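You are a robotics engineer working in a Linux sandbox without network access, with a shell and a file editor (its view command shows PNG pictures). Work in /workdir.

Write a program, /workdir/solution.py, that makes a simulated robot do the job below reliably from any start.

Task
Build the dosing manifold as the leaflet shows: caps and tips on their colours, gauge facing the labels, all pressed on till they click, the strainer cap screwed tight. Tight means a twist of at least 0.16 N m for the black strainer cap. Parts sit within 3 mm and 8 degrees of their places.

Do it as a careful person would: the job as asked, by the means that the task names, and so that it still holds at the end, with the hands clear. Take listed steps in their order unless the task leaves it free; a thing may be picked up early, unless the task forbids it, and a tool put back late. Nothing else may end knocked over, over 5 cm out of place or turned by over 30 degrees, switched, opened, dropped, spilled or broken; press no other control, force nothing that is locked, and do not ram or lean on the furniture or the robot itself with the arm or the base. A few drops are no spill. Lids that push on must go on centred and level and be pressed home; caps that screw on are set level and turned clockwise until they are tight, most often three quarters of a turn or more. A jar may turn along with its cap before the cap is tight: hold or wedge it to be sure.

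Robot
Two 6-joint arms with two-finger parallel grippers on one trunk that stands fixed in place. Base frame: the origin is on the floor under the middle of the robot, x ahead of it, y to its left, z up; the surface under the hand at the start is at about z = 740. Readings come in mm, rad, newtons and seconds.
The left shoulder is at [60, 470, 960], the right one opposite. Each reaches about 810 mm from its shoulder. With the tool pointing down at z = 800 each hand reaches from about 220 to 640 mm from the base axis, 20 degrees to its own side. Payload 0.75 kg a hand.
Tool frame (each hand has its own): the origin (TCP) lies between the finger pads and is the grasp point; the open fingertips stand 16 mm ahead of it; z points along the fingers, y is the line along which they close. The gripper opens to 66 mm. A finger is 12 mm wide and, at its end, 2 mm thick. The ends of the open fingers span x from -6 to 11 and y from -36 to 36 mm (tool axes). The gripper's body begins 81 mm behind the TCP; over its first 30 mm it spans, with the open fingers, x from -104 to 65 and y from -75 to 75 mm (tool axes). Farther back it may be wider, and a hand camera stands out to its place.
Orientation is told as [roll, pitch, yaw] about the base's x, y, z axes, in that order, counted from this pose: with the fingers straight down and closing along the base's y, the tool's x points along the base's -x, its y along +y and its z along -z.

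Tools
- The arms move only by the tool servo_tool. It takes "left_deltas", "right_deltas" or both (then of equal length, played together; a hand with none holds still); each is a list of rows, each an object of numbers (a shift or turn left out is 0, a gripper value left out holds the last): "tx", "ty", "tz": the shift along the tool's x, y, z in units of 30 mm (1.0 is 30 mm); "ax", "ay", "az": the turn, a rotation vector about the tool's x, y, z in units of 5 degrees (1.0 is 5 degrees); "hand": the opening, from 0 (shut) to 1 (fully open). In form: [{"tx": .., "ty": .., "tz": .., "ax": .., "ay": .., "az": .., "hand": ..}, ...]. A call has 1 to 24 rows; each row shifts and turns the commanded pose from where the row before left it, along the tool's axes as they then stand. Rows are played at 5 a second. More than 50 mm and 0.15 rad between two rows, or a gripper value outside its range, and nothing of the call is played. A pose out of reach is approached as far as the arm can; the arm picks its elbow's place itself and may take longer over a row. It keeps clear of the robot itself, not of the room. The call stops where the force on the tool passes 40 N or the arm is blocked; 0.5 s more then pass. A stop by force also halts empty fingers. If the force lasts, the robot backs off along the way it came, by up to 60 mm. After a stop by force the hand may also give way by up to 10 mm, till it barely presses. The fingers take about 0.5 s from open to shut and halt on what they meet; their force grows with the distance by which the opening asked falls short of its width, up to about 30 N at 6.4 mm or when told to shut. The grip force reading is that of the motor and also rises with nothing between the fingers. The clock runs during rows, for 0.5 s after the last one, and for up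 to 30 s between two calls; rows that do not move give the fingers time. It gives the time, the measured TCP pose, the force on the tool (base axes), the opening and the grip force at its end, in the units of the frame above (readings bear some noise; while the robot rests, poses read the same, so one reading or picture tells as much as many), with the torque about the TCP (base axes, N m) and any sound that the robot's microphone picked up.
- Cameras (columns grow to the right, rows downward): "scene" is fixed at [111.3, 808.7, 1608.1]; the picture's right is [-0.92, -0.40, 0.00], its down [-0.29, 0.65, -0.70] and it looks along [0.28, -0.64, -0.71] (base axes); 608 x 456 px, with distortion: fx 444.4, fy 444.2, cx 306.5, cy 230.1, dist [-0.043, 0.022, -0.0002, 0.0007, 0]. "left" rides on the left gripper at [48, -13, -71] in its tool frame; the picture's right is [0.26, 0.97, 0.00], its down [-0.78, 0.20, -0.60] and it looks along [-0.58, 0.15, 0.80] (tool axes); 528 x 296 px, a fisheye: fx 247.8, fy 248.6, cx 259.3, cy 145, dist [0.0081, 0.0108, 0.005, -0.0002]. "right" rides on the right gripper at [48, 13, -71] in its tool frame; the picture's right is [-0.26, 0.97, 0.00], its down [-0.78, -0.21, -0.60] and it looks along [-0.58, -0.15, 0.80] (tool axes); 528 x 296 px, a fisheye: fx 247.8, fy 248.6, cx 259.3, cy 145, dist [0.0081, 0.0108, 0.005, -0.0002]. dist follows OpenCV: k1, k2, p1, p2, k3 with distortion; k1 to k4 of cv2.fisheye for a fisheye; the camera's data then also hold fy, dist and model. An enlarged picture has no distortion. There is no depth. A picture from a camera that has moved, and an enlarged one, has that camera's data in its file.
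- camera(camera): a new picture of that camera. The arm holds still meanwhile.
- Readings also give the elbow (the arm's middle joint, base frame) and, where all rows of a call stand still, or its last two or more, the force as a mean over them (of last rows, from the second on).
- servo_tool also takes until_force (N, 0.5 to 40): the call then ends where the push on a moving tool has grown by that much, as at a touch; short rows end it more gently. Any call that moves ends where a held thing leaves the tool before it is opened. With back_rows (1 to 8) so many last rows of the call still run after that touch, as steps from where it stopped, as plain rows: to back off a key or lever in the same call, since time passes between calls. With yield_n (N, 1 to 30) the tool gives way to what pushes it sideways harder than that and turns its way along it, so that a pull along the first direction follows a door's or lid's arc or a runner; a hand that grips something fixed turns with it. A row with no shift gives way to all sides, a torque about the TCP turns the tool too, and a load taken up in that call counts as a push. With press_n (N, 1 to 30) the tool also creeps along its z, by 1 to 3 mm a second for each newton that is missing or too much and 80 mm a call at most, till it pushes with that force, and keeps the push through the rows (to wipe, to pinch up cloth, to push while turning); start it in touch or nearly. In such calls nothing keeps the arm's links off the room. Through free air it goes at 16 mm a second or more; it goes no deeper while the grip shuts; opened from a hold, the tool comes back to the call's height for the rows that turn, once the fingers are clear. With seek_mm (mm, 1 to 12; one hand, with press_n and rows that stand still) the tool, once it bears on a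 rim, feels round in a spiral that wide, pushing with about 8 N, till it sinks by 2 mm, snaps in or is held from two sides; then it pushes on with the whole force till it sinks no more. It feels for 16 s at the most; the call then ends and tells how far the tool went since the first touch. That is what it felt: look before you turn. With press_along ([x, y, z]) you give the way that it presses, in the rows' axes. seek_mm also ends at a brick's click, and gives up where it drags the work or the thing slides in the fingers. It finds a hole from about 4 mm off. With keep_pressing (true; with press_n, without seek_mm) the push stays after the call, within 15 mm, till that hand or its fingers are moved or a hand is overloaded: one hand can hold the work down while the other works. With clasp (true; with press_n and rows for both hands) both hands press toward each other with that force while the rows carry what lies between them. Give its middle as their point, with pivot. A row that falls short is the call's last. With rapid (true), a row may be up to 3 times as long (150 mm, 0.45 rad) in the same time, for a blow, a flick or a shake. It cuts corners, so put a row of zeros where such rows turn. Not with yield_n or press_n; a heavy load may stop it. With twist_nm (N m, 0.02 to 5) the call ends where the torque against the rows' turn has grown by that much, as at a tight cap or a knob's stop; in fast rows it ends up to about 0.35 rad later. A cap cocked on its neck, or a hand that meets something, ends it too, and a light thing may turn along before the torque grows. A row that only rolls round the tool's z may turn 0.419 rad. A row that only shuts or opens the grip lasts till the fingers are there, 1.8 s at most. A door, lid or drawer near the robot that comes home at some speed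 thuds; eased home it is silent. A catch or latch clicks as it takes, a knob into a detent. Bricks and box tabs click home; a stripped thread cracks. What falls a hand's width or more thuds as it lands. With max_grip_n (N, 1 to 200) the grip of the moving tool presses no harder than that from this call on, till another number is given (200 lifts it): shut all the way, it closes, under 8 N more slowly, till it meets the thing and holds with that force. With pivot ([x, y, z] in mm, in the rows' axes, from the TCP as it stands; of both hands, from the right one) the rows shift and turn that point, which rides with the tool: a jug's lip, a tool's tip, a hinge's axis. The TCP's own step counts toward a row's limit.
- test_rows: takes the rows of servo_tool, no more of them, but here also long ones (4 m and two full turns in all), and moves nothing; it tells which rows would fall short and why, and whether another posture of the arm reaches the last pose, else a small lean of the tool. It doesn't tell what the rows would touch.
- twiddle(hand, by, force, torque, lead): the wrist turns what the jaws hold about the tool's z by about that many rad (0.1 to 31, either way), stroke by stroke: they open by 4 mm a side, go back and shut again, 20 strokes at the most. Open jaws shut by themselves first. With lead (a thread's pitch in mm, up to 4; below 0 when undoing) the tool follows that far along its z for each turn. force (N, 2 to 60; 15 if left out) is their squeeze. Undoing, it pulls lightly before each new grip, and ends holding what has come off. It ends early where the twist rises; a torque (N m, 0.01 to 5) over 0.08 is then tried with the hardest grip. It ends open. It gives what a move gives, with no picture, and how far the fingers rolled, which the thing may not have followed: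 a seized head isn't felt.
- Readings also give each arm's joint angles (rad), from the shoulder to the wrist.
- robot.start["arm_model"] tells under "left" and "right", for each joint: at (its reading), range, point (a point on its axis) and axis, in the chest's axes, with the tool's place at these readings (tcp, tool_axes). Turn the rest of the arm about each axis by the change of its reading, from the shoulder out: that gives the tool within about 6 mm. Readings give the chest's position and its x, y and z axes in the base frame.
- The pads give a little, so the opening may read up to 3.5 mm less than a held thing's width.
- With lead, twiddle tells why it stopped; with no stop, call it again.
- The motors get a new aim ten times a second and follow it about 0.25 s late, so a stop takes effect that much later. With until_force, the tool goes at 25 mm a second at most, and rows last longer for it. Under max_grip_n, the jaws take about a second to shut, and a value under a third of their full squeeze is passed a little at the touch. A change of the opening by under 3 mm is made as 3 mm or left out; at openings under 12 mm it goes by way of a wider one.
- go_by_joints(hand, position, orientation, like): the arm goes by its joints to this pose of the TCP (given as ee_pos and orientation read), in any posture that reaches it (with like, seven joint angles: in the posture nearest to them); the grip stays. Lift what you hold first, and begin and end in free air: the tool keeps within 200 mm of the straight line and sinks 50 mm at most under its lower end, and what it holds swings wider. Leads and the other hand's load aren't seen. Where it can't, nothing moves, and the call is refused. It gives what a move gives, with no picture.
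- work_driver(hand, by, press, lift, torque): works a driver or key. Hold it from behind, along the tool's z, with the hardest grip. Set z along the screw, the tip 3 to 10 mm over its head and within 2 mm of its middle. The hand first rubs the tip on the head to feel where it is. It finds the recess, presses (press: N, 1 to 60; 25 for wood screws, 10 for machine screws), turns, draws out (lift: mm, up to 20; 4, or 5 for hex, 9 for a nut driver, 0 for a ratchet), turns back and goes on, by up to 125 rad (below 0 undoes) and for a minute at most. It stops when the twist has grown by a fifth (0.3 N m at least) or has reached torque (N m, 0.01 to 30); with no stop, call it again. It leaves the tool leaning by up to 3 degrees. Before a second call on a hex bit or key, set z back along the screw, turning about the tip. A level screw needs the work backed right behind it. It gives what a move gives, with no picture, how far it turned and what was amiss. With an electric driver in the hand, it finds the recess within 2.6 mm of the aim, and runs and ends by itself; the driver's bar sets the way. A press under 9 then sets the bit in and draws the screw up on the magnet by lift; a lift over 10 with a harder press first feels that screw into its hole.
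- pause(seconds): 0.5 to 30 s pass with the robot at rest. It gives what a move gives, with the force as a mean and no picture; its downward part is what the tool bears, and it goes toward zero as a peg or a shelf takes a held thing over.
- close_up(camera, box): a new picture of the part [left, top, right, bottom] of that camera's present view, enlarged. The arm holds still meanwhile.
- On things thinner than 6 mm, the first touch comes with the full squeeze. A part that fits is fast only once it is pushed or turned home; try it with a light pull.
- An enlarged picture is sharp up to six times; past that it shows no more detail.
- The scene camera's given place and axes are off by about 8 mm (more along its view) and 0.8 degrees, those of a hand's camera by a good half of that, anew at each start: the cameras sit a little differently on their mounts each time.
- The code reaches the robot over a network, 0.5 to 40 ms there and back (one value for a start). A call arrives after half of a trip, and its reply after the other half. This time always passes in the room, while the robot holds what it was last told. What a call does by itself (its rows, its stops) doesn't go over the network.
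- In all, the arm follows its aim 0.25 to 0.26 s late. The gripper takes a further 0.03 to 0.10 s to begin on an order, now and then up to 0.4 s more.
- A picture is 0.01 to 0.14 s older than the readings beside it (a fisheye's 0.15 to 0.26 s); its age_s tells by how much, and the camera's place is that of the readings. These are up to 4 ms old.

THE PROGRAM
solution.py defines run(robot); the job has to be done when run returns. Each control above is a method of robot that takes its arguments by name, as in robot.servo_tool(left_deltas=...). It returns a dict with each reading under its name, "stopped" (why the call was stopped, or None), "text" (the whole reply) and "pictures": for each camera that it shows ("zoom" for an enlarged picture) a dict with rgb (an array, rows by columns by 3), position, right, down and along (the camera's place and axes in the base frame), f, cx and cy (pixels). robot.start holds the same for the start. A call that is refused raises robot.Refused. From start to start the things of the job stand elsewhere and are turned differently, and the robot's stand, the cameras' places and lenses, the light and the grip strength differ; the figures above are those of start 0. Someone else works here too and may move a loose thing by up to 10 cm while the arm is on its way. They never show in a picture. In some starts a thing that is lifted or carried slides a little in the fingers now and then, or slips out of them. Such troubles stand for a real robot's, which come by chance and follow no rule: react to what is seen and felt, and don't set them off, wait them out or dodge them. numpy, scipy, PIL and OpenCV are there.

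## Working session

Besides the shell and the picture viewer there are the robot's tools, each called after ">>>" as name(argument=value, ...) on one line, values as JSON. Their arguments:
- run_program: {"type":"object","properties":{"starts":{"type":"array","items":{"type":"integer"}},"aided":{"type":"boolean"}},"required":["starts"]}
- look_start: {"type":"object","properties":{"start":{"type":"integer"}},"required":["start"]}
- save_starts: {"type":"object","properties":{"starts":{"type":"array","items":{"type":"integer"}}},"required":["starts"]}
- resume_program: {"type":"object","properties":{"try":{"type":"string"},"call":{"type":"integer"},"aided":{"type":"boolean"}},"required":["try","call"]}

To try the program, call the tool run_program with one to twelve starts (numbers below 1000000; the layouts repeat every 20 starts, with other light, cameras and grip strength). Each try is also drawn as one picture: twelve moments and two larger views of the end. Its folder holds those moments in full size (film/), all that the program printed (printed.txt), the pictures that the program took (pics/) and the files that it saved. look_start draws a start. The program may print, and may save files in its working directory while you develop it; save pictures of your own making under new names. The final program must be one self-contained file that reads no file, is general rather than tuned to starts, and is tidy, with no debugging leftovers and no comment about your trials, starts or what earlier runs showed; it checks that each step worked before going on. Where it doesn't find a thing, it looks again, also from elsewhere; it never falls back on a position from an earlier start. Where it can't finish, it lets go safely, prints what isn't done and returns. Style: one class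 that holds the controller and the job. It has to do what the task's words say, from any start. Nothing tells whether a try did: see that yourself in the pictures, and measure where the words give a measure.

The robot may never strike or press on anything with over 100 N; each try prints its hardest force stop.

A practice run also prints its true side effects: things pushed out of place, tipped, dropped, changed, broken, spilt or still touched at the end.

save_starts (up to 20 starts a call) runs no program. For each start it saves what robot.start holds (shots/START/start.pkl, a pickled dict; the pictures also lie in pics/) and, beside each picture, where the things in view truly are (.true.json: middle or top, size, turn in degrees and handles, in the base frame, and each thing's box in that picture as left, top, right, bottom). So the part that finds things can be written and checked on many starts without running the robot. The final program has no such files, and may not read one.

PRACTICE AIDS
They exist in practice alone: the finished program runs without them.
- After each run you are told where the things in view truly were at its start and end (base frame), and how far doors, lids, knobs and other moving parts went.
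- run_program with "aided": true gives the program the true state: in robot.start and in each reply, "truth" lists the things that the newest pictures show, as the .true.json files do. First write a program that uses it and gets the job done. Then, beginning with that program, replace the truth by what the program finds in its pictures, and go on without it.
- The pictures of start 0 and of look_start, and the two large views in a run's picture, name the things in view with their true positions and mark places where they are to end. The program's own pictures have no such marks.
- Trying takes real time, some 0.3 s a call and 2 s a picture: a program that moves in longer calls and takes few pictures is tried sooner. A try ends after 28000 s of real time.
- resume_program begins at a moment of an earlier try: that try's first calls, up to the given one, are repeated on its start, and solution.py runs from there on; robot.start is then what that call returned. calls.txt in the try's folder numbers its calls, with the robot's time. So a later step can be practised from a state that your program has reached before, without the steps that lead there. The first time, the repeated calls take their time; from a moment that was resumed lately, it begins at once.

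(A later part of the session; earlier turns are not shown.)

```bash
cd /workdir/dev; cat p4_arm.py
```

```text
# ---------------------------------------------------------------- the job

FAST, SLOW, CREEP = 36., 6., 2.5                                  # mm in a row
STIFFNESS = np.array([55., 250., 250., 11., 80., 12.])            # N m / rad of each joint
REACH, FULL_REACH = 592., 598.                                    # mm from shoulder to wrist
WIDE_BOX, GAP_BOX = [110, 0, 406, 296], [172, 0, 348, 176]
BENCH = 745.
LOOKOUTS = [(530, -150), (530, -320), (530, 20), (530, 190)]
OPEN = 66.


class ManifoldBuilder:
    """Holds the arms' controller, what has been seen of the kit, and the steps of the job."""

    def __init__(self, robot):
        self.robot = robot
        self.reading = robot.start
        self.arms = [self.new_arm('left', 1), self.new_arm('right', -1)]
        self.parts = kit()
        self.manifold = None
        self.holders = []
        self.heard = ''

    def new_arm(self, side, sign):
        arm = Record(side=side, sign=sign, lens=self.reading['pictures'][side], part=None, hold=None,
                     shoulder=np.array(self.reading['chest position']) + [60, sign * 470, 0],
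                     drift=20., camera_error=np.eye(4),
                     offsets=np.zeros(6), shift=np.zeros(3), doubt=np.diag([.03 ** 2] * 6 + [15. ** 2] * 3))
        arm.command = self.read_pose(arm)
        arm.camera = inverse(arm.command) @ camera_pose(arm.lens)
        return arm

    # ------------------------------------------------------------ where an arm is, and moving it

    def read(self, arm, name):
        return np.array(self.reading[f'{arm.side}_{name}'], float)

    def read_pose(self, arm):
        rotation = Rotation.from_euler('xyz', self.read(arm, 'orientation')).as_matrix()
        return frame(self.read(arm, 'ee_pos'), rotation @ FINGERS_DOWN)

    def joints(self, arm):
        return backward(self.read_pose(arm), arm.shoulder)

    def tool(self, arm):
        """Where the tool truly is, by the readings and the errors seen so far."""
        return forward(self.joints(arm) + arm.offsets, arm.shoulder + arm.shift)[0]

    def solve(self, arm, tool):
        """The joint readings at which the tool truly has this pose."""
        return backward(tool, arm.shoulder + arm.shift) - arm.offsets

    def calibrate(self, arm, seen):
        """Kalman update of the joints' offsets and the arm's shift from a tool pose that was seen."""
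        arm.doubt += np.diag([.003 ** 2] * 6 + [1.] * 3)
        for _ in range(3):
            tool, jacobian = forward(self.joints(arm) + arm.offsets, arm.shoulder + arm.shift)
            slopes = np.c_[jacobian, np.eye(6, 3)]
            noise = np.diag([.05 ** 2] * 3 + [.0005 ** 2] * 3)
            gain = arm.doubt @ slopes.T @ np.linalg.inv(slopes @ arm.doubt @ slopes.T + noise)
            step = gain @ np.r_[seen[:3, 3] - tool[:3, 3], turn_vector(seen[:3, :3] @ tool[:3, :3].T)]
            arm.offsets, arm.shift = arm.offsets + step[:6], arm.shift + step[6:]
        arm.doubt -= gain @ slopes @ arm.doubt

    def play(self, arm, commands, opening=None, **options):
        """Leads the commanded pose through some poses and lets the arm settle."""
        rows = []
        for goal in commands:
            whole = inverse(arm.command) @ goal
            count = int(max(norm(whole[:3, 3]), 340 * norm(turn_vector(whole[:3, :3]))) / 48) + 1
            for left in range(count, 0, -1):
                pose = between(arm.command, goal, 1 / left)
                step = inverse(arm.command) @ pose
                values = np.r_[step[:3, 3] / 30, np.degrees(turn_vector(step[:3, :3])) / 5]
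                rows.append(dict(zip(('tx', 'ty', 'tz', 'ax', 'ay', 'az'), values.tolist())))
                arm.command = pose
        rows += [{} for _ in range(3)]
        if opening is not None:
            rows[0]['hand'] = float(min(opening / OPEN, 1))
        self.heard = ''
        for first in range(0, len(rows), 24):
            self.reading = self.robot.servo_tool(**{f'{arm.side}_deltas': rows[first:first + 24]}, **options)
            self.heard += self.reading['text']
            if self.reading['stopped']:
                arm.command = self.read_pose(arm)
                return False
        return True

    def move(self, arm, *poses, step=FAST, push=None, opening=None, **options):
        """Moves the tool straight through true poses, leading each joint by its sag and friction.

        With push (N, downward) the tool is taken to be in touch with something. Returns whether
        the move ran to its end.
        """
        joints, start = self.joints(arm), self.tool(arm)
        ways, commands = np.zeros(6), []
        for end in poses:
            length = max(norm(end[:3, 3] - start[:3, 3]), 250 * norm(turn_vector(start[:3, :3].T @ end[:3, :3])), 1e-6)
            gone = 0
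            while gone < length:
                gone = min(length, gone + min(step, 4 + 2 * gone, 2.5 + .55 * (length - gone)))
                goal = self.solve(arm, between(start, end, gone / length))
                ways, joints = np.where(abs(goal - joints) > 1e-5, np.sign(goal - joints), ways), goal
                sag, friction = trailing(goal)
                if push is not None:
                    jacobian = forward(goal, arm.shoulder)[1]
                    sag = sag - push * jacobian[2] / 1000 / STIFFNESS
                    ways = np.clip(np.linalg.solve(jacobian, [0, 0, -3000, 0, 0, 0]), -1, 1) * (push > 0)
                commands.append(forward(goal + sag + ways * friction, arm.shoulder)[0])
            start, arm.drift = end, arm.drift + .03 + (length / 120) ** 2
        done = self.play(arm, commands, opening, **options)
        if done and push is None:
            # Each row is aimed with some noise, so a miss is only partly put down to the command.
            arm.drift /= 1 + arm.drift
            arm.command = between(arm.command, forward(self.joints(arm) + sag + ways * friction, arm.shoulder)[0], arm.drift)
        return done

    def home_in(self, arm, goal, tolerance, point=PINCH, tries=5):
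        """Repeats a fine move until a point of the tool is within so many mm of its aim, sideways and in height."""
        for _ in range(tries):
            miss = moved(self.tool(arm), point) - moved(goal, point)
            if norm(miss[:2]) < tolerance[0] and abs(miss[2]) < tolerance[1]:
                return True
            if not self.move(arm, goal, step=SLOW):
                break
        return False

    def grip(self, arm, opening):
        self.play(arm, [], opening)
        self.reading = self.robot.pause(seconds=.5)

    # ------------------------------------------------------------ looking

    def look(self, arm, centre=None, radius=None, box=WIDE_BOX):
        """A view from a hand's camera, enlarged round a point if one is given, with the fingers masked."""
        tool = self.tool(arm)
        if centre is not None:
            camera = Record(lens=arm.lens, pose=tool @ arm.camera_error @ arm.camera)
            half = int(np.clip(arm.lens['f'] * radius / norm(centre - camera.pose[:3, 3]), 40, 148))
            u, v = np.clip(pixels(camera, centre), half, np.array(arm.lens['rgb'].shape[1::-1]) - half).astype(int)
            box = [int(edge) for edge in (u - half, v - half, u + half, v + half)]
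        picture = self.robot.close_up(camera=arm.side, box=box)['pictures']['zoom']
        view = make_view(picture, tool @ arm.camera_error @ inverse(self.read_pose(arm)) @ camera_pose(picture))
        return blocked_by(view, *finger_hulls(tool, self.read(arm, 'width')))

    def find_camera_error(self, arm):
        """Finds how the camera sits on the hand from the fingers in its picture."""
        view, tool = self.look(arm), self.tool(arm)
        view.blocked[:] = 0
        model = finger_model(self.read(arm, 'width'))
        pose = search(view, [shifted(tool, depth * view.pose[:3, 2]) for depth in range(-12, 13, 3)], model, 13, .6)
        pose, quality, _ = fit([view], pose, model, [5, 5, 5, .006, .006, .006], 1.2)
        if quality > .7:
            arm.camera_error = inverse(pose) @ tool @ arm.camera_error
        return quality > .7

    def register(self, arm, views, focus=np.zeros(3), rough=False):
        """Ties the arm, and its views, to the manifold as these views show it."""
        seen = views
        if arm.part:
            seen = [blocked_by(view, *part_hulls(arm.part.shape, self.tool(arm) @ arm.hold)) for view in views]
        pose = fit_manifold(seen, self.manifold, [part for part in self.parts if part.state in ('set', 'home')],
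                            focus, rough)
        if pose is None:
            return False
        correction = self.manifold @ inverse(pose)
        self.calibrate(arm, correction @ self.tool(arm))
        for view in views:
            view.pose = correction @ view.pose
        return True

    def see_standing(self, views, part, reach=8.):
        """Refines where a loose part stands. Returns whether it is there."""
        shape, model = part.shape, part_model(part.shape, part.shape.holder)
        middle = shape.grip * UP
        upright = frame(moved(part.pose, middle) - middle, turn(np.arctan2(*part.pose[1::-1, 0]) * UP))
        sight = unit(upright[:3, 3] - views[0].pose[:3, 3])
        pose = search(views[0], [shifted(upright, depth * sight) for depth in (-reach / 2, 0, reach / 2)], model, reach, .8)
        pose, quality, count = fit(views, pose, model, [5, 5, 5, .01, .01, 1e-4 if shape.round else .1], 1.2, middle)
        if quality < .5 or count < 30:
            return False
        part.pose = pose
        return True

    def see_held(self, arm, views, sunk_in=None):
        """Refines how the part sits between the fingers. Returns whether it was made out."""
        shape, tool = arm.part.shape, self.tool(arm)
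        model, middle = part_model(shape, sunk_in), shape.grip * UP
        spread = [3, 3, 3, .06, .06, 1e-4 if shape.round else .06]
        best = fit(views, tool @ arm.hold, model, spread, 1., middle)
        if best[1] < .65:
            pivot = moved(tool, PINCH)
            for swing in np.radians([0, -10, 10, -20, 20]):
                pose = turned_about(pivot, swing * tool[:3, 1]) @ tool @ arm.hold
                pose = search(views[0], [shifted(pose, depth * views[0].pose[:3, 2]) for depth in (-4, 0, 4)], model, 8, .8)
                best = max(best, fit(views, pose, model, spread, 1., middle), key=lambda f: f[1])
        if best[1] < .4:
            return False
        arm.hold = inverse(tool) @ best[0]
        return True

    # ------------------------------------------------------------ planning

    def station(self, part, height=0.):
        return self.manifold @ frame(part.station + height * UP)

    def obstacles(self, part):
        """All that stands about but the part and its own fitting, as rows of x, y, radius and top."""
        rows = [(*moved(self.manifold, [x, y, 0])[:2], radius, self.manifold[2, 3] + top)
                for x, y, _, _, solids in fittings() for radius, _, top in solids
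                if part is None or norm(part.station[:2] - [x, y]) > 1]
        for other in self.parts:
            beneath = part is not None and other.state == 'home' and norm(other.station - part.station) < 1
            if other is not part and other.pose is not None and not beneath:
                rows.append((*other.pose[:2, 3], other.shape.radius, other.pose[2, 3] + other.shape.height))
        return np.array(rows)

    def clearance(self, arm, tool, opening, obstacles):
        spheres = hand_spheres(opening, arm.camera[:3, 3])
        points, radii = moved(tool, spheres[:, :3]), spheres[:, 3]
        local = moved(inverse(self.manifold), points)
        beside = np.c_[norm(points[:, None, :2] - obstacles[:, :2]) - obstacles[:, 2],
                       (abs(local[:, :2]) - BLOCK_HALF_SIZE).max(1)]
        above = np.c_[points[:, 2:] - obstacles[:, 3], local[:, 2]]
        gaps = np.hypot(np.maximum(beside, 0), np.maximum(above, 0)) + np.minimum(np.maximum(beside, above), 0)
        return (gaps - radii[:, None]).min()

    def stretch(self, arm, tool):
        return norm(moved(tool, [0, 0, -WRIST]) - arm.shoulder - arm.shift)

    def bearing(self, arm, point):
        return np.degrees(np.arctan2(*(point - arm.shoulder - arm.shift)[1::-1]))

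    def holds(self, shape, leans):
        """Ways to hold a part, each as its pose in the tool frame, with a cost."""
        for lean in leans:
            for heading in [0] if shape.round else range(-60, 61, 6):
                axes = leaning(heading, lean)
                if not shape.round:
                    closing = unit(np.cross(axes[:, 2], [-1, 0, 0]))
                    axes = np.c_[np.cross(closing, axes[:, 2]), closing, axes[:, 2]]
                yield .1 * lean + .03 * abs(heading), inverse(frame(shape.grip * UP - axes @ PINCH, axes))

    def stance(self, arm, part, at, hold, headroom):
        """The best tool pose that has the part, so held, at a pose, and its cost (infinite if there is none)."""
        shape, obstacles, best = part.shape, self.obstacles(part), (np.inf, None)
        tool = at @ inverse(hold)
        outward = self.bearing(arm, at[:3, 3]) - np.degrees(np.arctan2(-tool[0, 1], tool[1, 1]))
        for aside in range(-60, 61, 6) if shape.round else [-outward]:
            pose = at @ frame(rotation=turn(np.radians(outward + aside) * UP)) @ inverse(hold)
            joints = self.solve(arm, pose)
            stretch = max(self.stretch(arm, pose), self.stretch(arm, raised(pose, headroom)))
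            if stretch > REACH or joints[4] * np.cos(joints[3]) < .25:
                continue
            gap = self.clearance(arm, pose, 2 * shape.radius + 10, obstacles)
            cost = .03 * abs(aside) + max(0, 10 - gap) + .1 * max(0, stretch - REACH + 20)
            if gap > 1 and cost < best[0]:
                best = (cost, pose)
        return best

    def route(self, arm, part, start, goal, headroom):
        """Cost and hold of the best way for an arm to take a part from one pose to another."""
        best = (np.inf, None)
        for cost, hold in self.holds(part.shape, range(15, 43, 3)):
            if cost < best[0]:
                cost += self.stance(arm, part, goal, hold, headroom)[0]
            if cost < best[0]:
                cost += self.stance(arm, part, start, hold, 20)[0]
            if cost < best[0]:
                best = (cost, hold)
        return best

    # ------------------------------------------------------------ getting about

    def lowest(self, arm, tool):
        """The height of the lowest point of the hand and of what it holds."""
        spheres = hand_spheres(self.read(arm, 'width'), arm.camera[:3, 3])
        height = (moved(tool, spheres[:, :3])[:, 2] - spheres[:, 3]).min()
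        return min(height, (tool @ arm.hold)[2, 3]) if arm.part else height

    def overhead(self, arm, tool):
        """A pose above this one, clear of everything that stands about and within reach."""
        top = BENCH + 150 if self.manifold is None else self.obstacles(arm.part)[:, 3].max()
        pose = raised(tool, max(0, top + 30 - self.lowest(arm, tool)))
        inward = unit((arm.shoulder - pose[:3, 3]) * [1, 1, 0])
        return shifted(pose, max(0, self.stretch(arm, pose) - FULL_REACH + 4) * inward)

    def travel(self, arm, goal, opening=None):
        """Takes the hand over everything to a pose, with the other arm out of the way."""
        for other in self.arms:
            if other is not arm:
                self.park(other)
        above = self.overhead(arm, goal)
        return (self.move(arm, self.overhead(arm, self.tool(arm)), above, opening=opening)
                and (np.allclose(above, goal) or self.move(arm, goal, step=15)))

    def rest_pose(self, arm):
        return frame(arm.shoulder + [240, -arm.sign * 170, -10], leaning(-arm.sign * 35, 0))

    def park(self, arm):
        if norm(self.tool(arm)[:3, 3] - self.rest_pose(arm)[:3, 3]) > 60:
            self.move(arm, self.overhead(arm, self.tool(arm)), self.rest_pose(arm))

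    def wake(self, arm):
        """Brings an arm to its rest pose, high over whatever may stand beside the bench."""
        place, rest = self.tool(arm)[:3, 3], self.rest_pose(arm)
        height = max(place[2], 1170 if abs(place[1]) > 450 else 0) + 1
        self.move(arm, frame([*place[:2], height], FINGERS_DOWN),
                  frame([rest[0, 3], rest[1, 3] + arm.sign * 30, max(height, 1050)], FINGERS_DOWN), rest, opening=OPEN)

    def vantage(self, arm, point, distance):
        """A tool pose from which the camera sees a point in the gap between the fingers, or None."""
        camera = arm.camera_error @ arm.camera
        target = moved(camera, distance * unit(np.array([0, -.25, 1])))
        for share in np.linspace(.2, 1.6, 8):
            axes = leaning(min(share, 1) * self.bearing(arm, point), 12 * share ** 2)
            tool = frame(point - axes @ target, axes)
            if 270 < self.stretch(arm, tool) < REACH:
                return tool
        return None

    def look_over(self, arm, point, distance=330.):
        """Takes the open hand to where it overlooks a point. Returns whether it got there."""
        tool = self.vantage(arm, np.array(point, float), distance)
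        return tool is not None and self.travel(arm, tool, OPEN)

    def find_manifold(self):
        """Finds the manifold, which sets the world frame, and ties both arms to it."""
        for point in LOOKOUTS:
            arm = self.arms[int(point[1] < 0)]
            if self.manifold is None and self.look_over(arm, [*point, BENCH]):
                view = self.look(arm)
                pose = spot_manifold(view, BENCH + BLOCK_HEIGHT)
                pose = None if pose is None else fit_manifold([view], pose, [], np.zeros(3), True)
                if pose is not None:
                    pose = turned_about(moved(self.tool(arm), -WRIST * UP), np.cross(pose[:3, 2], UP)) @ pose
                    self.manifold = levelled(pose)
                    return all(self.tie_to_manifold(each) for each in sorted(self.arms, key=lambda a: a is not arm))
        return False

    def tie_to_manifold(self, arm):
        """A hand's look at the manifold that shows how far off its readings are."""
        for aside, distance in ((30, 230), (70, 280), (0, 330)):
            point = self.manifold[:3, 3] + [0, arm.sign * aside, 0]
            if self.look_over(arm, point, distance) and self.register(arm, [self.look(arm)], rough=True):
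                return True
        return False
```

```bash
cd /workdir/dev; cat p5_exp.py dbg.py x5.py mk.sh
```

```text
    def pick(self, arm, part, hold):
        shape = part.shape
        opening = 2 * shape.radius + 14
        for back in (50, 18, 0, 0):
            goal = self.stance(arm, part, part.pose, hold, 20)[1] if back == 50 else part.pose @ grasp
            grasp = inverse(part.pose) @ goal
            if back == 50: self.travel(arm, goal @ frame(-back * UP), opening)
            elif back: self.move(arm, goal @ frame(-back * UP), step=SLOW)
            else: self.home_in(arm, goal, (1, .8))
            ok = self.see_standing([self.look(arm, moved(part.pose, shape.height / 2 * UP), shape.height * .6 + 12 + back / 5)], part)
            miss = (part.pose @ grasp - self.tool(arm))[:3, 3]; print('  pick', back, ok, part.pose[:3, 3], 'miss', miss)
            if back == 0 and abs(miss).max() < 1.2: break
        self.grip(arm, 0)
        arm.part, arm.hold = part, inverse(self.tool(arm)) @ part.pose; part.state = 'held'
        self.move(arm, raised(self.tool(arm), 25), step=SLOW)
        self.see_held(arm, [self.look(arm, moved(self.tool(arm) @ arm.hold, shape.height / 2 * UP), shape.height * .6 + 12)])

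    def sight(self, arm, held=True):
        part, shape = arm.part, arm.part.shape
        pose = self.tool(arm) @ arm.hold
        low, high = self.station(part)[:3, 3], moved(pose, shape.height * UP)
        views = [self.look(arm, (low + high) / 2, norm(high - low) * .45 + 14), self.look(arm)]
        depth = self.station(part, shape.mouth)[2, 3] - pose[2, 3]
        old = arm.hold
        a = self.see_held(arm, views[:1], (12.5, depth + 1) if shape.male and depth > -1 else None)
        b = self.register(arm, views[::-1], part.station + 10 * UP)
        local = inverse(self.station(part)) @ self.tool(arm) @ arm.hold
        print('   SIGHT', a, b, 'foot', local[:3, 3], 'tilt', np.degrees(local[:2, 2]), 'grip at', moved(inverse(arm.hold), PINCH), 'lean %.1f' % angle_between(arm.hold[:3, 2], -UP))
        if not held: arm.hold = old
        return inverse(self.station(part)) @ self.tool(arm) @ arm.hold

    def foot(self, arm): return (inverse(self.station(arm.part)) @ self.tool(arm) @ arm.hold)[:3, 3]

    def aim(self, arm, heading, height):
        at = self.station(arm.part, height); tool = at @ inverse(arm.hold)
        if not arm.part.shape.round: return tool
        return at @ frame(rotation=turn((heading - np.arctan2(-tool[0, 1], tool[1, 1])) * UP)) @ inverse(arm.hold)

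    def place(self, arm, hold):
        part, shape = arm.part, arm.part.shape
        tool = self.stance(arm, part, self.station(part, shape.seat), hold, shape.clear - shape.seat + 5)[1]; heading = np.arctan2(-tool[0, 1], tool[1, 1])
        self.travel(arm, self.aim(arm, heading, shape.clear + 6) @ frame(-18 * UP)); self.sight(arm)
        self.move(arm, self.aim(arm, heading, shape.clear + 10), self.aim(arm, heading, shape.clear + 4), step=SLOW); local = self.sight(arm)
        for attempt in range(3):
            for k in range(3):
                self.home_in(arm, self.aim(arm, heading, shape.mouth + 2), (.5, 1), arm.hold[:3, 3]); local = self.sight(arm)
                if norm(local[:2, 3]) < .7: break
            print('  enter'); self.move(arm, self.aim(arm, heading, shape.mouth - 5), step=1.5, push=0); local = self.sight(arm, False)
            if local[2, 3] < shape.mouth - 2.5: break
            self.move(arm, self.aim(arm, heading, shape.mouth + 5), step=CREEP); local = self.sight(arm)
        else: print('no entry'); return False
        if shape.kind == 'lid': return self.screw(arm, heading)
        for F in (0, 3, 6, 9, 12, 15, 18, 21, 24, 27, 30):
            for rep in range(6):
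                z = self.foot(arm)[2]
                done = self.move(arm, self.aim(arm, heading, z - (3 if F == 0 else 1.5)), step=CREEP, push=F); print('     foot', self.foot(arm))
                if z - self.foot(arm)[2] < 1.2 or odd(self.heard): break
            if F % 6 == 0 or odd(self.heard): self.sight(arm, False)
            if odd(self.heard): print('heard', F, self.foot(arm), odd(self.heard)); break
        self.release(arm)

    def release(self, arm):
        part, shape = arm.part, arm.part.shape
        self.move(arm, self.tool(arm), step=SLOW, push=0); self.grip(arm, 2 * shape.radius + 10)
        part.pose = self.tool(arm) @ arm.hold; part.state = 'home'; arm.part = None
        self.move(arm, raised(self.tool(arm), 12), step=SLOW)
        views = [self.look(arm), self.look(arm, moved(part.pose, shape.height / 2 * UP), shape.height * .6 + 16)]
        self.register(arm, views, part.station)
        pose, q, n = fit(views[1:], part.pose, part_model(shape, (12.5, shape.mouth - shape.seat + 1) if shape.male else None), [3, 3, 3, .05, .05, 1e-4 if shape.round else .1], 1.2, shape.grip * UP)
        local = inverse(self.station(part)) @ pose; print(' FINAL', part.name, '%.2f' % q, local[:3, 3], np.degrees(turn_vector(local[:3, :3])))

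    def do(self, arm, part):
        cost, hold = self.route(arm, part, part.pose, self.station(part, part.shape.seat), part.shape.clear - part.shape.seat + 5)
        print('==', part.name, arm.side, 'cost %.1f' % cost, 'lean %.0f' % angle_between(hold[:3, 2], -UP))
        self.pick(arm, part, hold); self.place(arm, hold)

    def setup(self, sides):
        self.manifold = frame([490, -65, 790])
        spots = [(615, 205), (615, 140), (615, -270), (615, -335), (450, -275), (450, 145), (450, -350), (450, 220), (525, 220), (525, -350), (525, 150), (525, -280), (625, 60), (625, -65), (625, -185)]
        for part, xy in zip(self.parts, spots): part.pose = frame([*xy, 750])
        for arm in self.arms: self.wake(arm)
        for arm in self.arms:
            if arm.side in sides: print(self.find_camera_error(arm), arm.camera_error[:3, 3], self.tie_to_manifold(arm), arm.offsets * 1e3, arm.shift)

np.set_printoptions(linewidth=220, suppress=True, precision=1, floatmode='fixed')
import pickle
DBG = Record(n=0, lags=[], quiet=False)
def draw(view, pose, model, im=None, k=1, col=(255, 0, 255)):
    im = cv2.resize(view.lens['rgb'], None, fx=k, fy=k, interpolation=cv2.INTER_CUBIC) if im is None else im
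    for a in outline(view, pose, model)[1]: cv2.circle(im, tuple(np.rint(((a + .5) * k - .5) * 16).astype(int)), 18, col, -1, cv2.LINE_AA, 4)
    return im
if 'ManifoldBuilder' in globals():
    _fit = fit
    def fit(views, pose, model, *a, **k):
        r = _fit(views, pose, model, *a, **k)
        for v in views:
            if 'n' not in v.lens: DBG.n += 1; v.lens['n'] = DBG.n
            v.lens['im'] = draw(v, r[0], model, v.lens.get('im')); cv2.imwrite('d%03d.jpg' % v.lens['n'], v.lens['im'][..., ::-1], [1, 85])
        print('      fit', model.__qualname__.split('.')[0], [v.lens['n'] for v in views], 'q %.2f' % r[1], r[2], 'd', moved(r[0], a[2] if len(a) > 2 else np.zeros(3)) - moved(pose, a[2] if len(a) > 2 else np.zeros(3)))
        return r
    _move = ManifoldBuilder.move
    def odd(text): return [l[:230] for l in text.split('\n') if l and not l.startswith(('left_', 'right_', 'chest', 't:', 'stops so far', 'left joints', 'right joints'))]
    def move(self, arm, *poses, **k):
        d = norm(self.tool(arm)[:3, 3] - poses[-1][:3, 3]); done = _move(self, arm, *poses, **k)
        print('    move %.0f' % self.reading['t'], arm.side[0], 'd %.0f' % d, 'push %s' % k['push'] if 'push' in k else '', 'err', self.tool(arm)[:3, 3] - poses[-1][:3, 3], 'F', self.read(arm, 'contact_force'), 'w', self.read(arm, 'width'), odd(self.heard) or '')
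        return done
    ManifoldBuilder.move = move
import builtins, io
LOG = open('log.txt', 'w')
def print(*a, **k):
    builtins.print(*a, file=LOG, flush=True)
    if not str(a[0]).startswith('  '): builtins.print(*a)
def run(robot):
    b = ManifoldBuilder(robot); out = []
    for arm in b.arms: b.wake(arm); b.find_camera_error(arm)
    ok = b.find_manifold(); print(ok, b.manifold[:3, 3], np.degrees(b.manifold[1, 0]), [(a.offsets * 1e3, a.shift) for a in b.arms])
    for point in LOOKOUTS[::-1]:
        arm = b.arms[int(point[1] < 0)]; b.look_over(arm, [*point, BENCH])
        views = [b.look(arm), b.look(arm, box=GAP_BOX)]; old = b.tool(arm)
        print('  reg', b.register(arm, views), (b.tool(arm) - old)[:3, 3])
        for v in views: v.lens.pop('im', 0); v.blurred.clear()
        out.append(views)
    pickle.dump((b.manifold, out), open('out.pkl', 'wb'))
#!/bin/sh
cd /workdir/dev; cat "$@" > ../solution.py
```

View /workdir/start0/pics/000_scene.png

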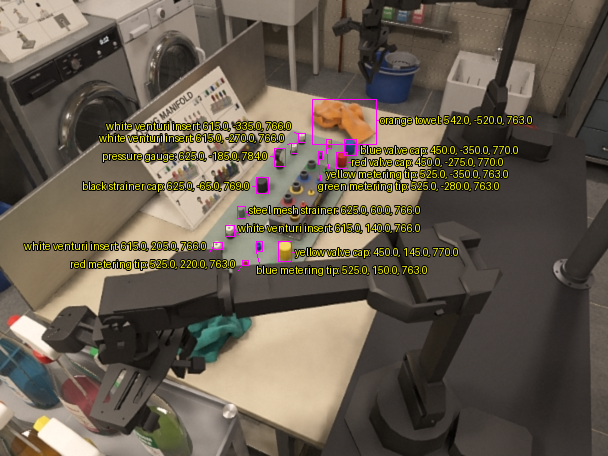

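```bash
cd /workdir; ls; ls runs | tail -30; ls runs/021_start1; cat dev/f2.py; cat runs/018*/log.txt | cut -c1-220 | grep -v fit | head -120
```

```text
dev
pics
runs
sheet.py
shots
solution.py
start0
002_start1
003_start5
004_start5
005_start5
006_start0
007_start10
008_start0
009_start3
009_start6
010_start0
011_start0
012_start0
013_start3
014_start3
015_start0
016_start0
017_start0
017_start3
017_start5
018_start0
019_start0
020_start1
021_start1
021_start2
021_start4
021_start7
021_start8
calls.txt
d001.jpg
d002.jpg
d003.jpg
d004.jpg
d005.jpg
d006.jpg
d007.jpg
d008.jpg
d009.jpg
d010.jpg
d011.jpg
d012.jpg
d013.jpg
film
film.png
log.txt
out.pkl
pics
printed.txt
solution.py
import pickle, glob, sys, time
for f in ('p1_geometry.py','p2_vision.py','p3_models.py'): exec(open(f).read())
np.set_printoptions(linewidth=200,suppress=True,precision=1)
spots = [(615, 205), (615, 140), (615, -270), (615, -335), (450, -275), (450, 145), (450, -350), (450, 220), (525, 220), (525, -350), (525, 150), (525, -280), (625, 60), (625, -65), (625, -185)]
parts=kit(); names=[p.name if p.shape.kind!='insert' else 'insert' for p in parts]
for d in sys.argv[1:]:
    M,out=pickle.load(open('../runs/%s/out.pkl'%d,'rb')); N=frame([490,-65,790])@inverse(M); t0=time.time(); best={}; bad=[]
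    for k,(wide,view) in enumerate(out):
        view=blocked_by(view,moved(M,[[x*46,y*140,z] for x in(-1,1) for y in(-1,1) for z in(-40,10)]))
        for part,name in list(zip(parts,names))[3:]:
            shape=part.shape
            for q,pose in detect(view,shape,[frame([0,0,750],turn(a*UP)) for a in ([0] if shape.round else np.arange(12)*np.pi/6)]):
                w=moved(N,pose[:3,3]); e=min((norm(w[:2]-s),i) for i,s in enumerate(spots))
                if e[0]<8 and names[e[1]]==name: best[e[1]]=max(best.get(e[1],0),q)
                else: bad.append((name,round(q,2),w))
    print(d,'%.0f s'%(time.time()-t0),' '.join('%.2f'%best.get(i,0) for i in range(15)),bad)
    move 8 l d 388  err [1.1 0.0 0.5] F [ 0.6 -1.4  5.5] w 65.9 
    move 13 r d 140  err [2.4 0.8 4.2] F [-0.1 -1.4  3.9] w 65.9 
    move 17 r d 231  err [-1.8 -2.4  1.0] F [-7.8 -8.2 -0.3] w 65.9 
    move 19 r d 3  err [ 0.5  0.8 -0.4] F [-10.2  -9.7  -1.1] w 65.9 
True [ 1.5  2.7 10.2] True [  3.5   9.3   8.0 -18.0  18.1 -10.6] [6.3 3.2 6.6]
== insert for the blue socket right cost 1.5 lean 15
    move 23 r d 250  err [0.0 2.7 2.8] F [-14.8  -4.7   0.2] w 35.0 
    move 25 r d 31  err [0.5 0.1 0.4] F [1.3 1.4 3.8] w 35.0 
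  pick 50 True [ 615.0 -269.3  749.3] miss [ 11.6   4.9 -49.4]
    move 27 r d 33  err [-0.6 -0.8 -1.2] F [-14.4  -5.2   3.8] w 35.0 
  pick 18 True [ 614.6 -269.6  749.3] miss [  4.8   2.1 -16.2]
    move 29 r d 17  err [-1.1  0.6 -0.0] F [-14.8  -5.4   3.9] w 35.0 
    move 31 r d 1  err [ 1.1 -0.2 -0.2] F [-16.3  -5.8   3.3] w 35.0 
    move 32 r d 1  err [ 0.2 -0.3  0.1] F [12.2  3.9 -5.9] w 35.0 
  pick 0 True [ 614.6 -269.6  749.4] miss [-0.2  0.4  0.1]
    move 37 r d 25  err [ 0.7  0.2 -3.1] F [ 0.8  1.8 -8.7] w 18.8 
    move 41 r d 196  err [1.3 0.5 0.8] F [4.3 3.5 1.4] w 18.8 
    move 43 r d 15  err [-0.5  0.6  1.8] F [0.6 1.9 5.5] w 18.8 
   SIGHT True True foot [-4.4 -2.1 45.3] tilt [ 0.1 -0.1] grip at [ 0.5  0.1 27.9] lean 15.0
    move 45 r d 22  err [-0.5 -0.8  0.6] F [2.4 1.6 3.9] w 18.8 
   SIGHT True True foot [-0.3 -0.6 24.8] tilt [-0.1 -0.3] grip at [ 0.2  0.2 27.8] lean 14.9
    move 47 r d 3  err [ 0.3 -1.1 -2.1] F [-11.9 -10.4   1.2] w 18.8 
    move 48 r d 2  err [0.2 0.9 3.3] F [ 8.3  5.5 -4.4] w 18.8 
    move 50 r d 3  err [-0.8 -2.0 -1.5] F [0.6 0.9 3.3] w 18.8 
    move 51 r d 3  err [-0.2 -0.9 -0.3] F [-12.9 -10.7  -0.1] w 18.8 
    move 52 r d 1  err [ 0.8  1.1 -0.2] F [13.0 10.6 -2.8] w 18.8 
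   SIGHT True True foot [ 0.9  1.2 21.5] tilt [-0.2 -0.3] grip at [ 0.3  0.2 27.6] lean 15.0
    move 54 r d 1  err [-0.9  0.6 -0.4] F [15.6 11.8 -5.5] w 18.8 
    move 55 r d 1  err [-3.0  0.0 -0.5] F [-12.4  -9.9  -0.2] w 18.8 
    move 57 r d 3  err [3.0 0.4 2.0] F [-12.8  -8.9   1.0] w 18.8 
    move 58 r d 4  err [ 0.5 -0.6 -0.1] F [16.2 12.6 -3.8] w 18.8 
    move 60 r d 1  err [-0.4  0.2  0.5] F [ 4.0  2.7 -5.2] w 18.8 
   SIGHT True True foot [-0.4  0.2 22.2] tilt [-0.1  0.1] grip at [ 0.1  0.1 27.8] lean 14.9
  enter
    move 62 r d 7 push 0 err [1.4 1.1 2.4] F [ 0.9  0.3 11.7] w 18.8 
   SIGHT True True foot [ 1.3  1.3 18.1] tilt [-0.3 -0.1] grip at [ 0.4 -0.2 27.9] lean 15.1
    move 64 r d 7  err [-0.1 -0.1 -3.2] F [ 1.1  0.9 -8.6] w 18.8 
   SIGHT True True foot [-0.0  0.3 21.1] tilt [0.3 0.1] grip at [-0.1 -0.2 27.7] lean 15.2
   SIGHT True True foot [ 0.0  0.3 21.3] tilt [0.2 0.0] grip at [-0.1 -0.2 27.6] lean 15.2
  enter
    move 66 r d 6 push 0 err [0.2 1.0 2.9] F [1.2 0.8 6.9] w 18.8 
   SIGHT True True foot [ 0.0  0.7 18.1] tilt [-0.2 -0.0] grip at [ 0.3  0.1 27.7] lean 15.2
    move 68 r d 7  err [0.3 1.6 0.2] F [ 3.4  2.9 -7.2] w 18.8 
   SIGHT True True foot [ 0.0  1.1 24.7] tilt [ 0.1 -0.1] grip at [ 0.3  0.5 27.8] lean 15.2
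    move 70 r d 3  err [ 0.5 -0.5 -0.3] F [3.4 2.1 3.7] w 18.8 
    move 71 r d 1  err [-0.5 -1.0  0.6] F [ 1.3  0.8 -7.1] w 18.8 
    move 72 r d 1  err [1.7 1.2 1.3] F [-7.4 -5.9  0.2] w 18.8 
    move 74 r d 2  err [-1.5 -1.6 -1.8] F [15.7 10.9 -4.6] w 18.8 
    move 75 r d 3  err [-0.2 -0.6 -0.6] F [-11.1  -8.8   0.8] w 18.8 
   SIGHT True True foot [ 0.1 -0.2 21.5] tilt [-0.2  0.1] grip at [ 0.3  0.1 27.9] lean 15.3
  enter
    move 77 r d 7 push 0 err [0.5 0.2 2.8] F [-6.1 -5.5  3.8] w 18.8 
   SIGHT True True foot [ 0.5  0.4 18.1] tilt [-0.4 -0.2] grip at [ 0.4  0.1 27.7] lean 15.1
    move 79 r d 7  err [1.3 1.5 3.9] F [ 9.0  7.6 -5.1] w 18.8 
   SIGHT True True foot [ 1.2  1.3 28.9] tilt [-0.1 -0.2] grip at [ 0.4  0.3 27.6] lean 15.1
no entry
== blue cap right cost 1.5 lean 15
    move 84 r d 249  err [0.2 0.8 0.1] F [11.4  4.4 -2.7] w 47.7 
    move 86 r d 52  err [-0.6 -1.1 -1.6] F [ 0.1 -1.1  4.8] w 47.7 
  pick 50 True [ 449.1 -349.6  750.5] miss [ 12.6   5.3 -46.2]
    move 88 r d 30  err [-0.3  1.0 -0.3] F [-8.2 -2.2  2.9] w 47.7 
  pick 18 True [ 448.8 -349.9  751.2] miss [  4.1   0.2 -16.5]
    move 90 r d 17  err [0.6 0.2 1.5] F [-9.2 -1.5  2.6] w 47.7 
    move 92 r d 2  err [-0.5 -0.6 -0.7] F [-9.5 -2.3  2.3] w 47.7 
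  pick 0 True [ 448.3 -349.9  751.6] miss [-0.0  0.5  1.1]
    move 96 r d 25  err [-0.0  0.7 -0.8] F [-0.6 -0.4 -7.3] w 31.6 
    move 101 r d 245  err [-1.4 -0.8  1.7] F [-12.0 -10.0  -1.6] w 31.6 
    move 102 r d 2  err [ 0.7  0.9 -0.5] F [-10.7  -8.6  -0.7] w 31.6 
   SIGHT True True foot [-3.9 -2.0 58.1] tilt [-0.1  0.2] grip at [ 0.2 -0.1 23.9] lean 14.5
    move 105 r d 20  err [ 0.2 -0.7 -2.2] F [-2.7 -2.5  3.6] w 31.6 
   SIGHT True True foot [ 0.4 -0.6 36.8] tilt [0.1 0.1] grip at [-0.1  0.1 23.8] lean 14.6
    move 107 r d 15  err [0.1 1.0 1.6] F [1.1 1.3 4.5] w 31.6 
    move 108 r d 2  err [-0.4 -0.7 -0.4] F [16.8 13.1 -4.1] w 31.6 
    move 110 r d 1  err [-1.3 -0.1 -0.5] F [-12.9  -9.1   0.3] w 31.6 
    move 111 r d 1  err [ 0.0 -0.5  0.2] F [-13.7  -9.6   1.0] w 31.6 
   SIGHT True True foot [-0.1 -0.7 21.5] tilt [-0.3  0.0] grip at [ 0.1  0.3 23.8] lean 14.6
    move 113 r d 1  err [1.2 0.1 1.0] F [-13.6  -9.6   0.6] w 31.6 
    move 114 r d 2  err [-0.3  0.2 -1.2] F [16.3 11.9 -3.7] w 31.6 
    move 115 r d 1  err [-0.1 -0.3 -1.3] F [-2.5 -1.6 -0.6] w 31.6 
    move 117 r d 1  err [-0.5 -1.4  1.0] F [ 1.6  0.9 -8.1] w 31.6 
    move 118 r d 2  err [0.7 0.2 0.1] F [2.5 2.5 3.3] w 31.6 
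   SIGHT True True foot [ 1.0  0.7 22.9] tilt [-0.0 -0.2] grip at [ 0.1  0.0 23.5] lean 14.6
    move 120 r d 1  err [0.8 0.2 0.6] F [13.2  9.3 -5.1] w 31.6 
    move 121 r d 1  err [ 0.3 -0.2  0.8] F [12.7  9.6 -4.0] w 31.6 
   SIGHT True True foot [ 0.2 -0.1 22.5] tilt [-0.1 -0.0] grip at [ 0.2  0.0 23.8] lean 14.5
  enter
    move 123 r d 8 push 0 err [ 0.2  0.2 -1.1] F [-4.7 -4.5  2.0] w 31.6 
   SIGHT True True foot [-0.0  0.3 14.0] tilt [0.0 0.2] grip at [ 0.3 -0.2 24.0] lean 14.6
    move 125 r d 3 push 0 err [0.4 1.1 1.7] F [-1.8 -2.0  7.0] w 31.6 
     foot [ 0.5  1.0 12.8]
    move 126 r d 3 push 0 err [0.4 1.1 3.0] F [-6.3 -6.1  8.1] w 31.6 
     foot [ 0.5  1.0 12.8]
   SIGHT True True foot [ 0.5  0.9 12.7] tilt [-0.2  0.2] grip at [-0.1  0.1 23.9] lean 14.6
    move 128 r d 2 push 3 err [0.2 0.9 1.3] F [-2.0 -0.5 10.9] w 31.6 
     foot [ 0.3  0.9 12.6]
    move 129 r d 2 push 6 err [ 0.1  0.7 -0.6] F [-2.2 -1.6 10.9] w 31.6 
     foot [ 0.1  0.6 10.5]
    move 131 r d 2 push 6 err [0.1 0.7 1.5] F [ 0.0 -0.2 14.2] w 31.6 
     foot [ 0.1  0.6 10.5]
   SIGHT True True foot [ 0.3  0.8 10.6] tilt [0.0 0.2] grip at [ 0.2  0.0 23.9] lean 14.6
    move 132 r d 2 push 9 err [0.1 0.8 1.6] F [11.9  9.6  7.8] w 31.6 
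     foot [ 0.1  0.8 10.8]
    move 134 r d 2 push 12 err [-0.5  0.2 -1.9] F [ 9.1  7.1 17.7] w 31.6 
     foot [-0.4  0.2  7.4]
    move 135 r d 2 push 12 err [-0.3  0.4 -0.3] F [-4.2 -3.2 17.0] w 31.6 
     foot [-0.2  0.4  5.6]
    move 136 r d 2 push 12 err [-0.0  0.2 -2.2] F [-5.8 -4.5 16.0] w 31.6 
     foot [-0.1  0.1  2.0]
    move 138 r d 2 push 12 err [-0.5  0.1  1.4] F [14.5 11.1 10.2] w 31.6 
     foot [-0.2  0.1  1.9]
   SIGHT True True foot [-0.0  0.1  1.8] tilt [-0.4  0.1] grip at [ 0.0  0.2 23.4] lean 14.6
    move 139 r d 2 push 15 err [-0.3  0.4  0.6] F [-10.3  -8.6  21.7] w 31.6 
     foot [-0.2  0.2  0.4]
    move 140 r d 2 push 18 err [-0.1  0.5  1.3] F [ 2.5  2.1 29.9] w 31.6 
     foot [0.0 0.3 0.2]
   SIGHT True True foot [-0.3  0.1  1.1] tilt [0.0 0.3] grip at [ 0.2 -0.1 23.6] lean 14.7
    move 142 r d 2 push 21 err [-0.3  0.1  1.4] F [-11.6  -8.9  30.4] w 31.6 
     foot [-0.3  0.0  0.7]
    move 143 r d 2 push 24 err [-0.3  0.2  1.3] F [-2.2 -1.9 34.5] w 31.6 
     foot [-0.2  0.1  0.5]
```

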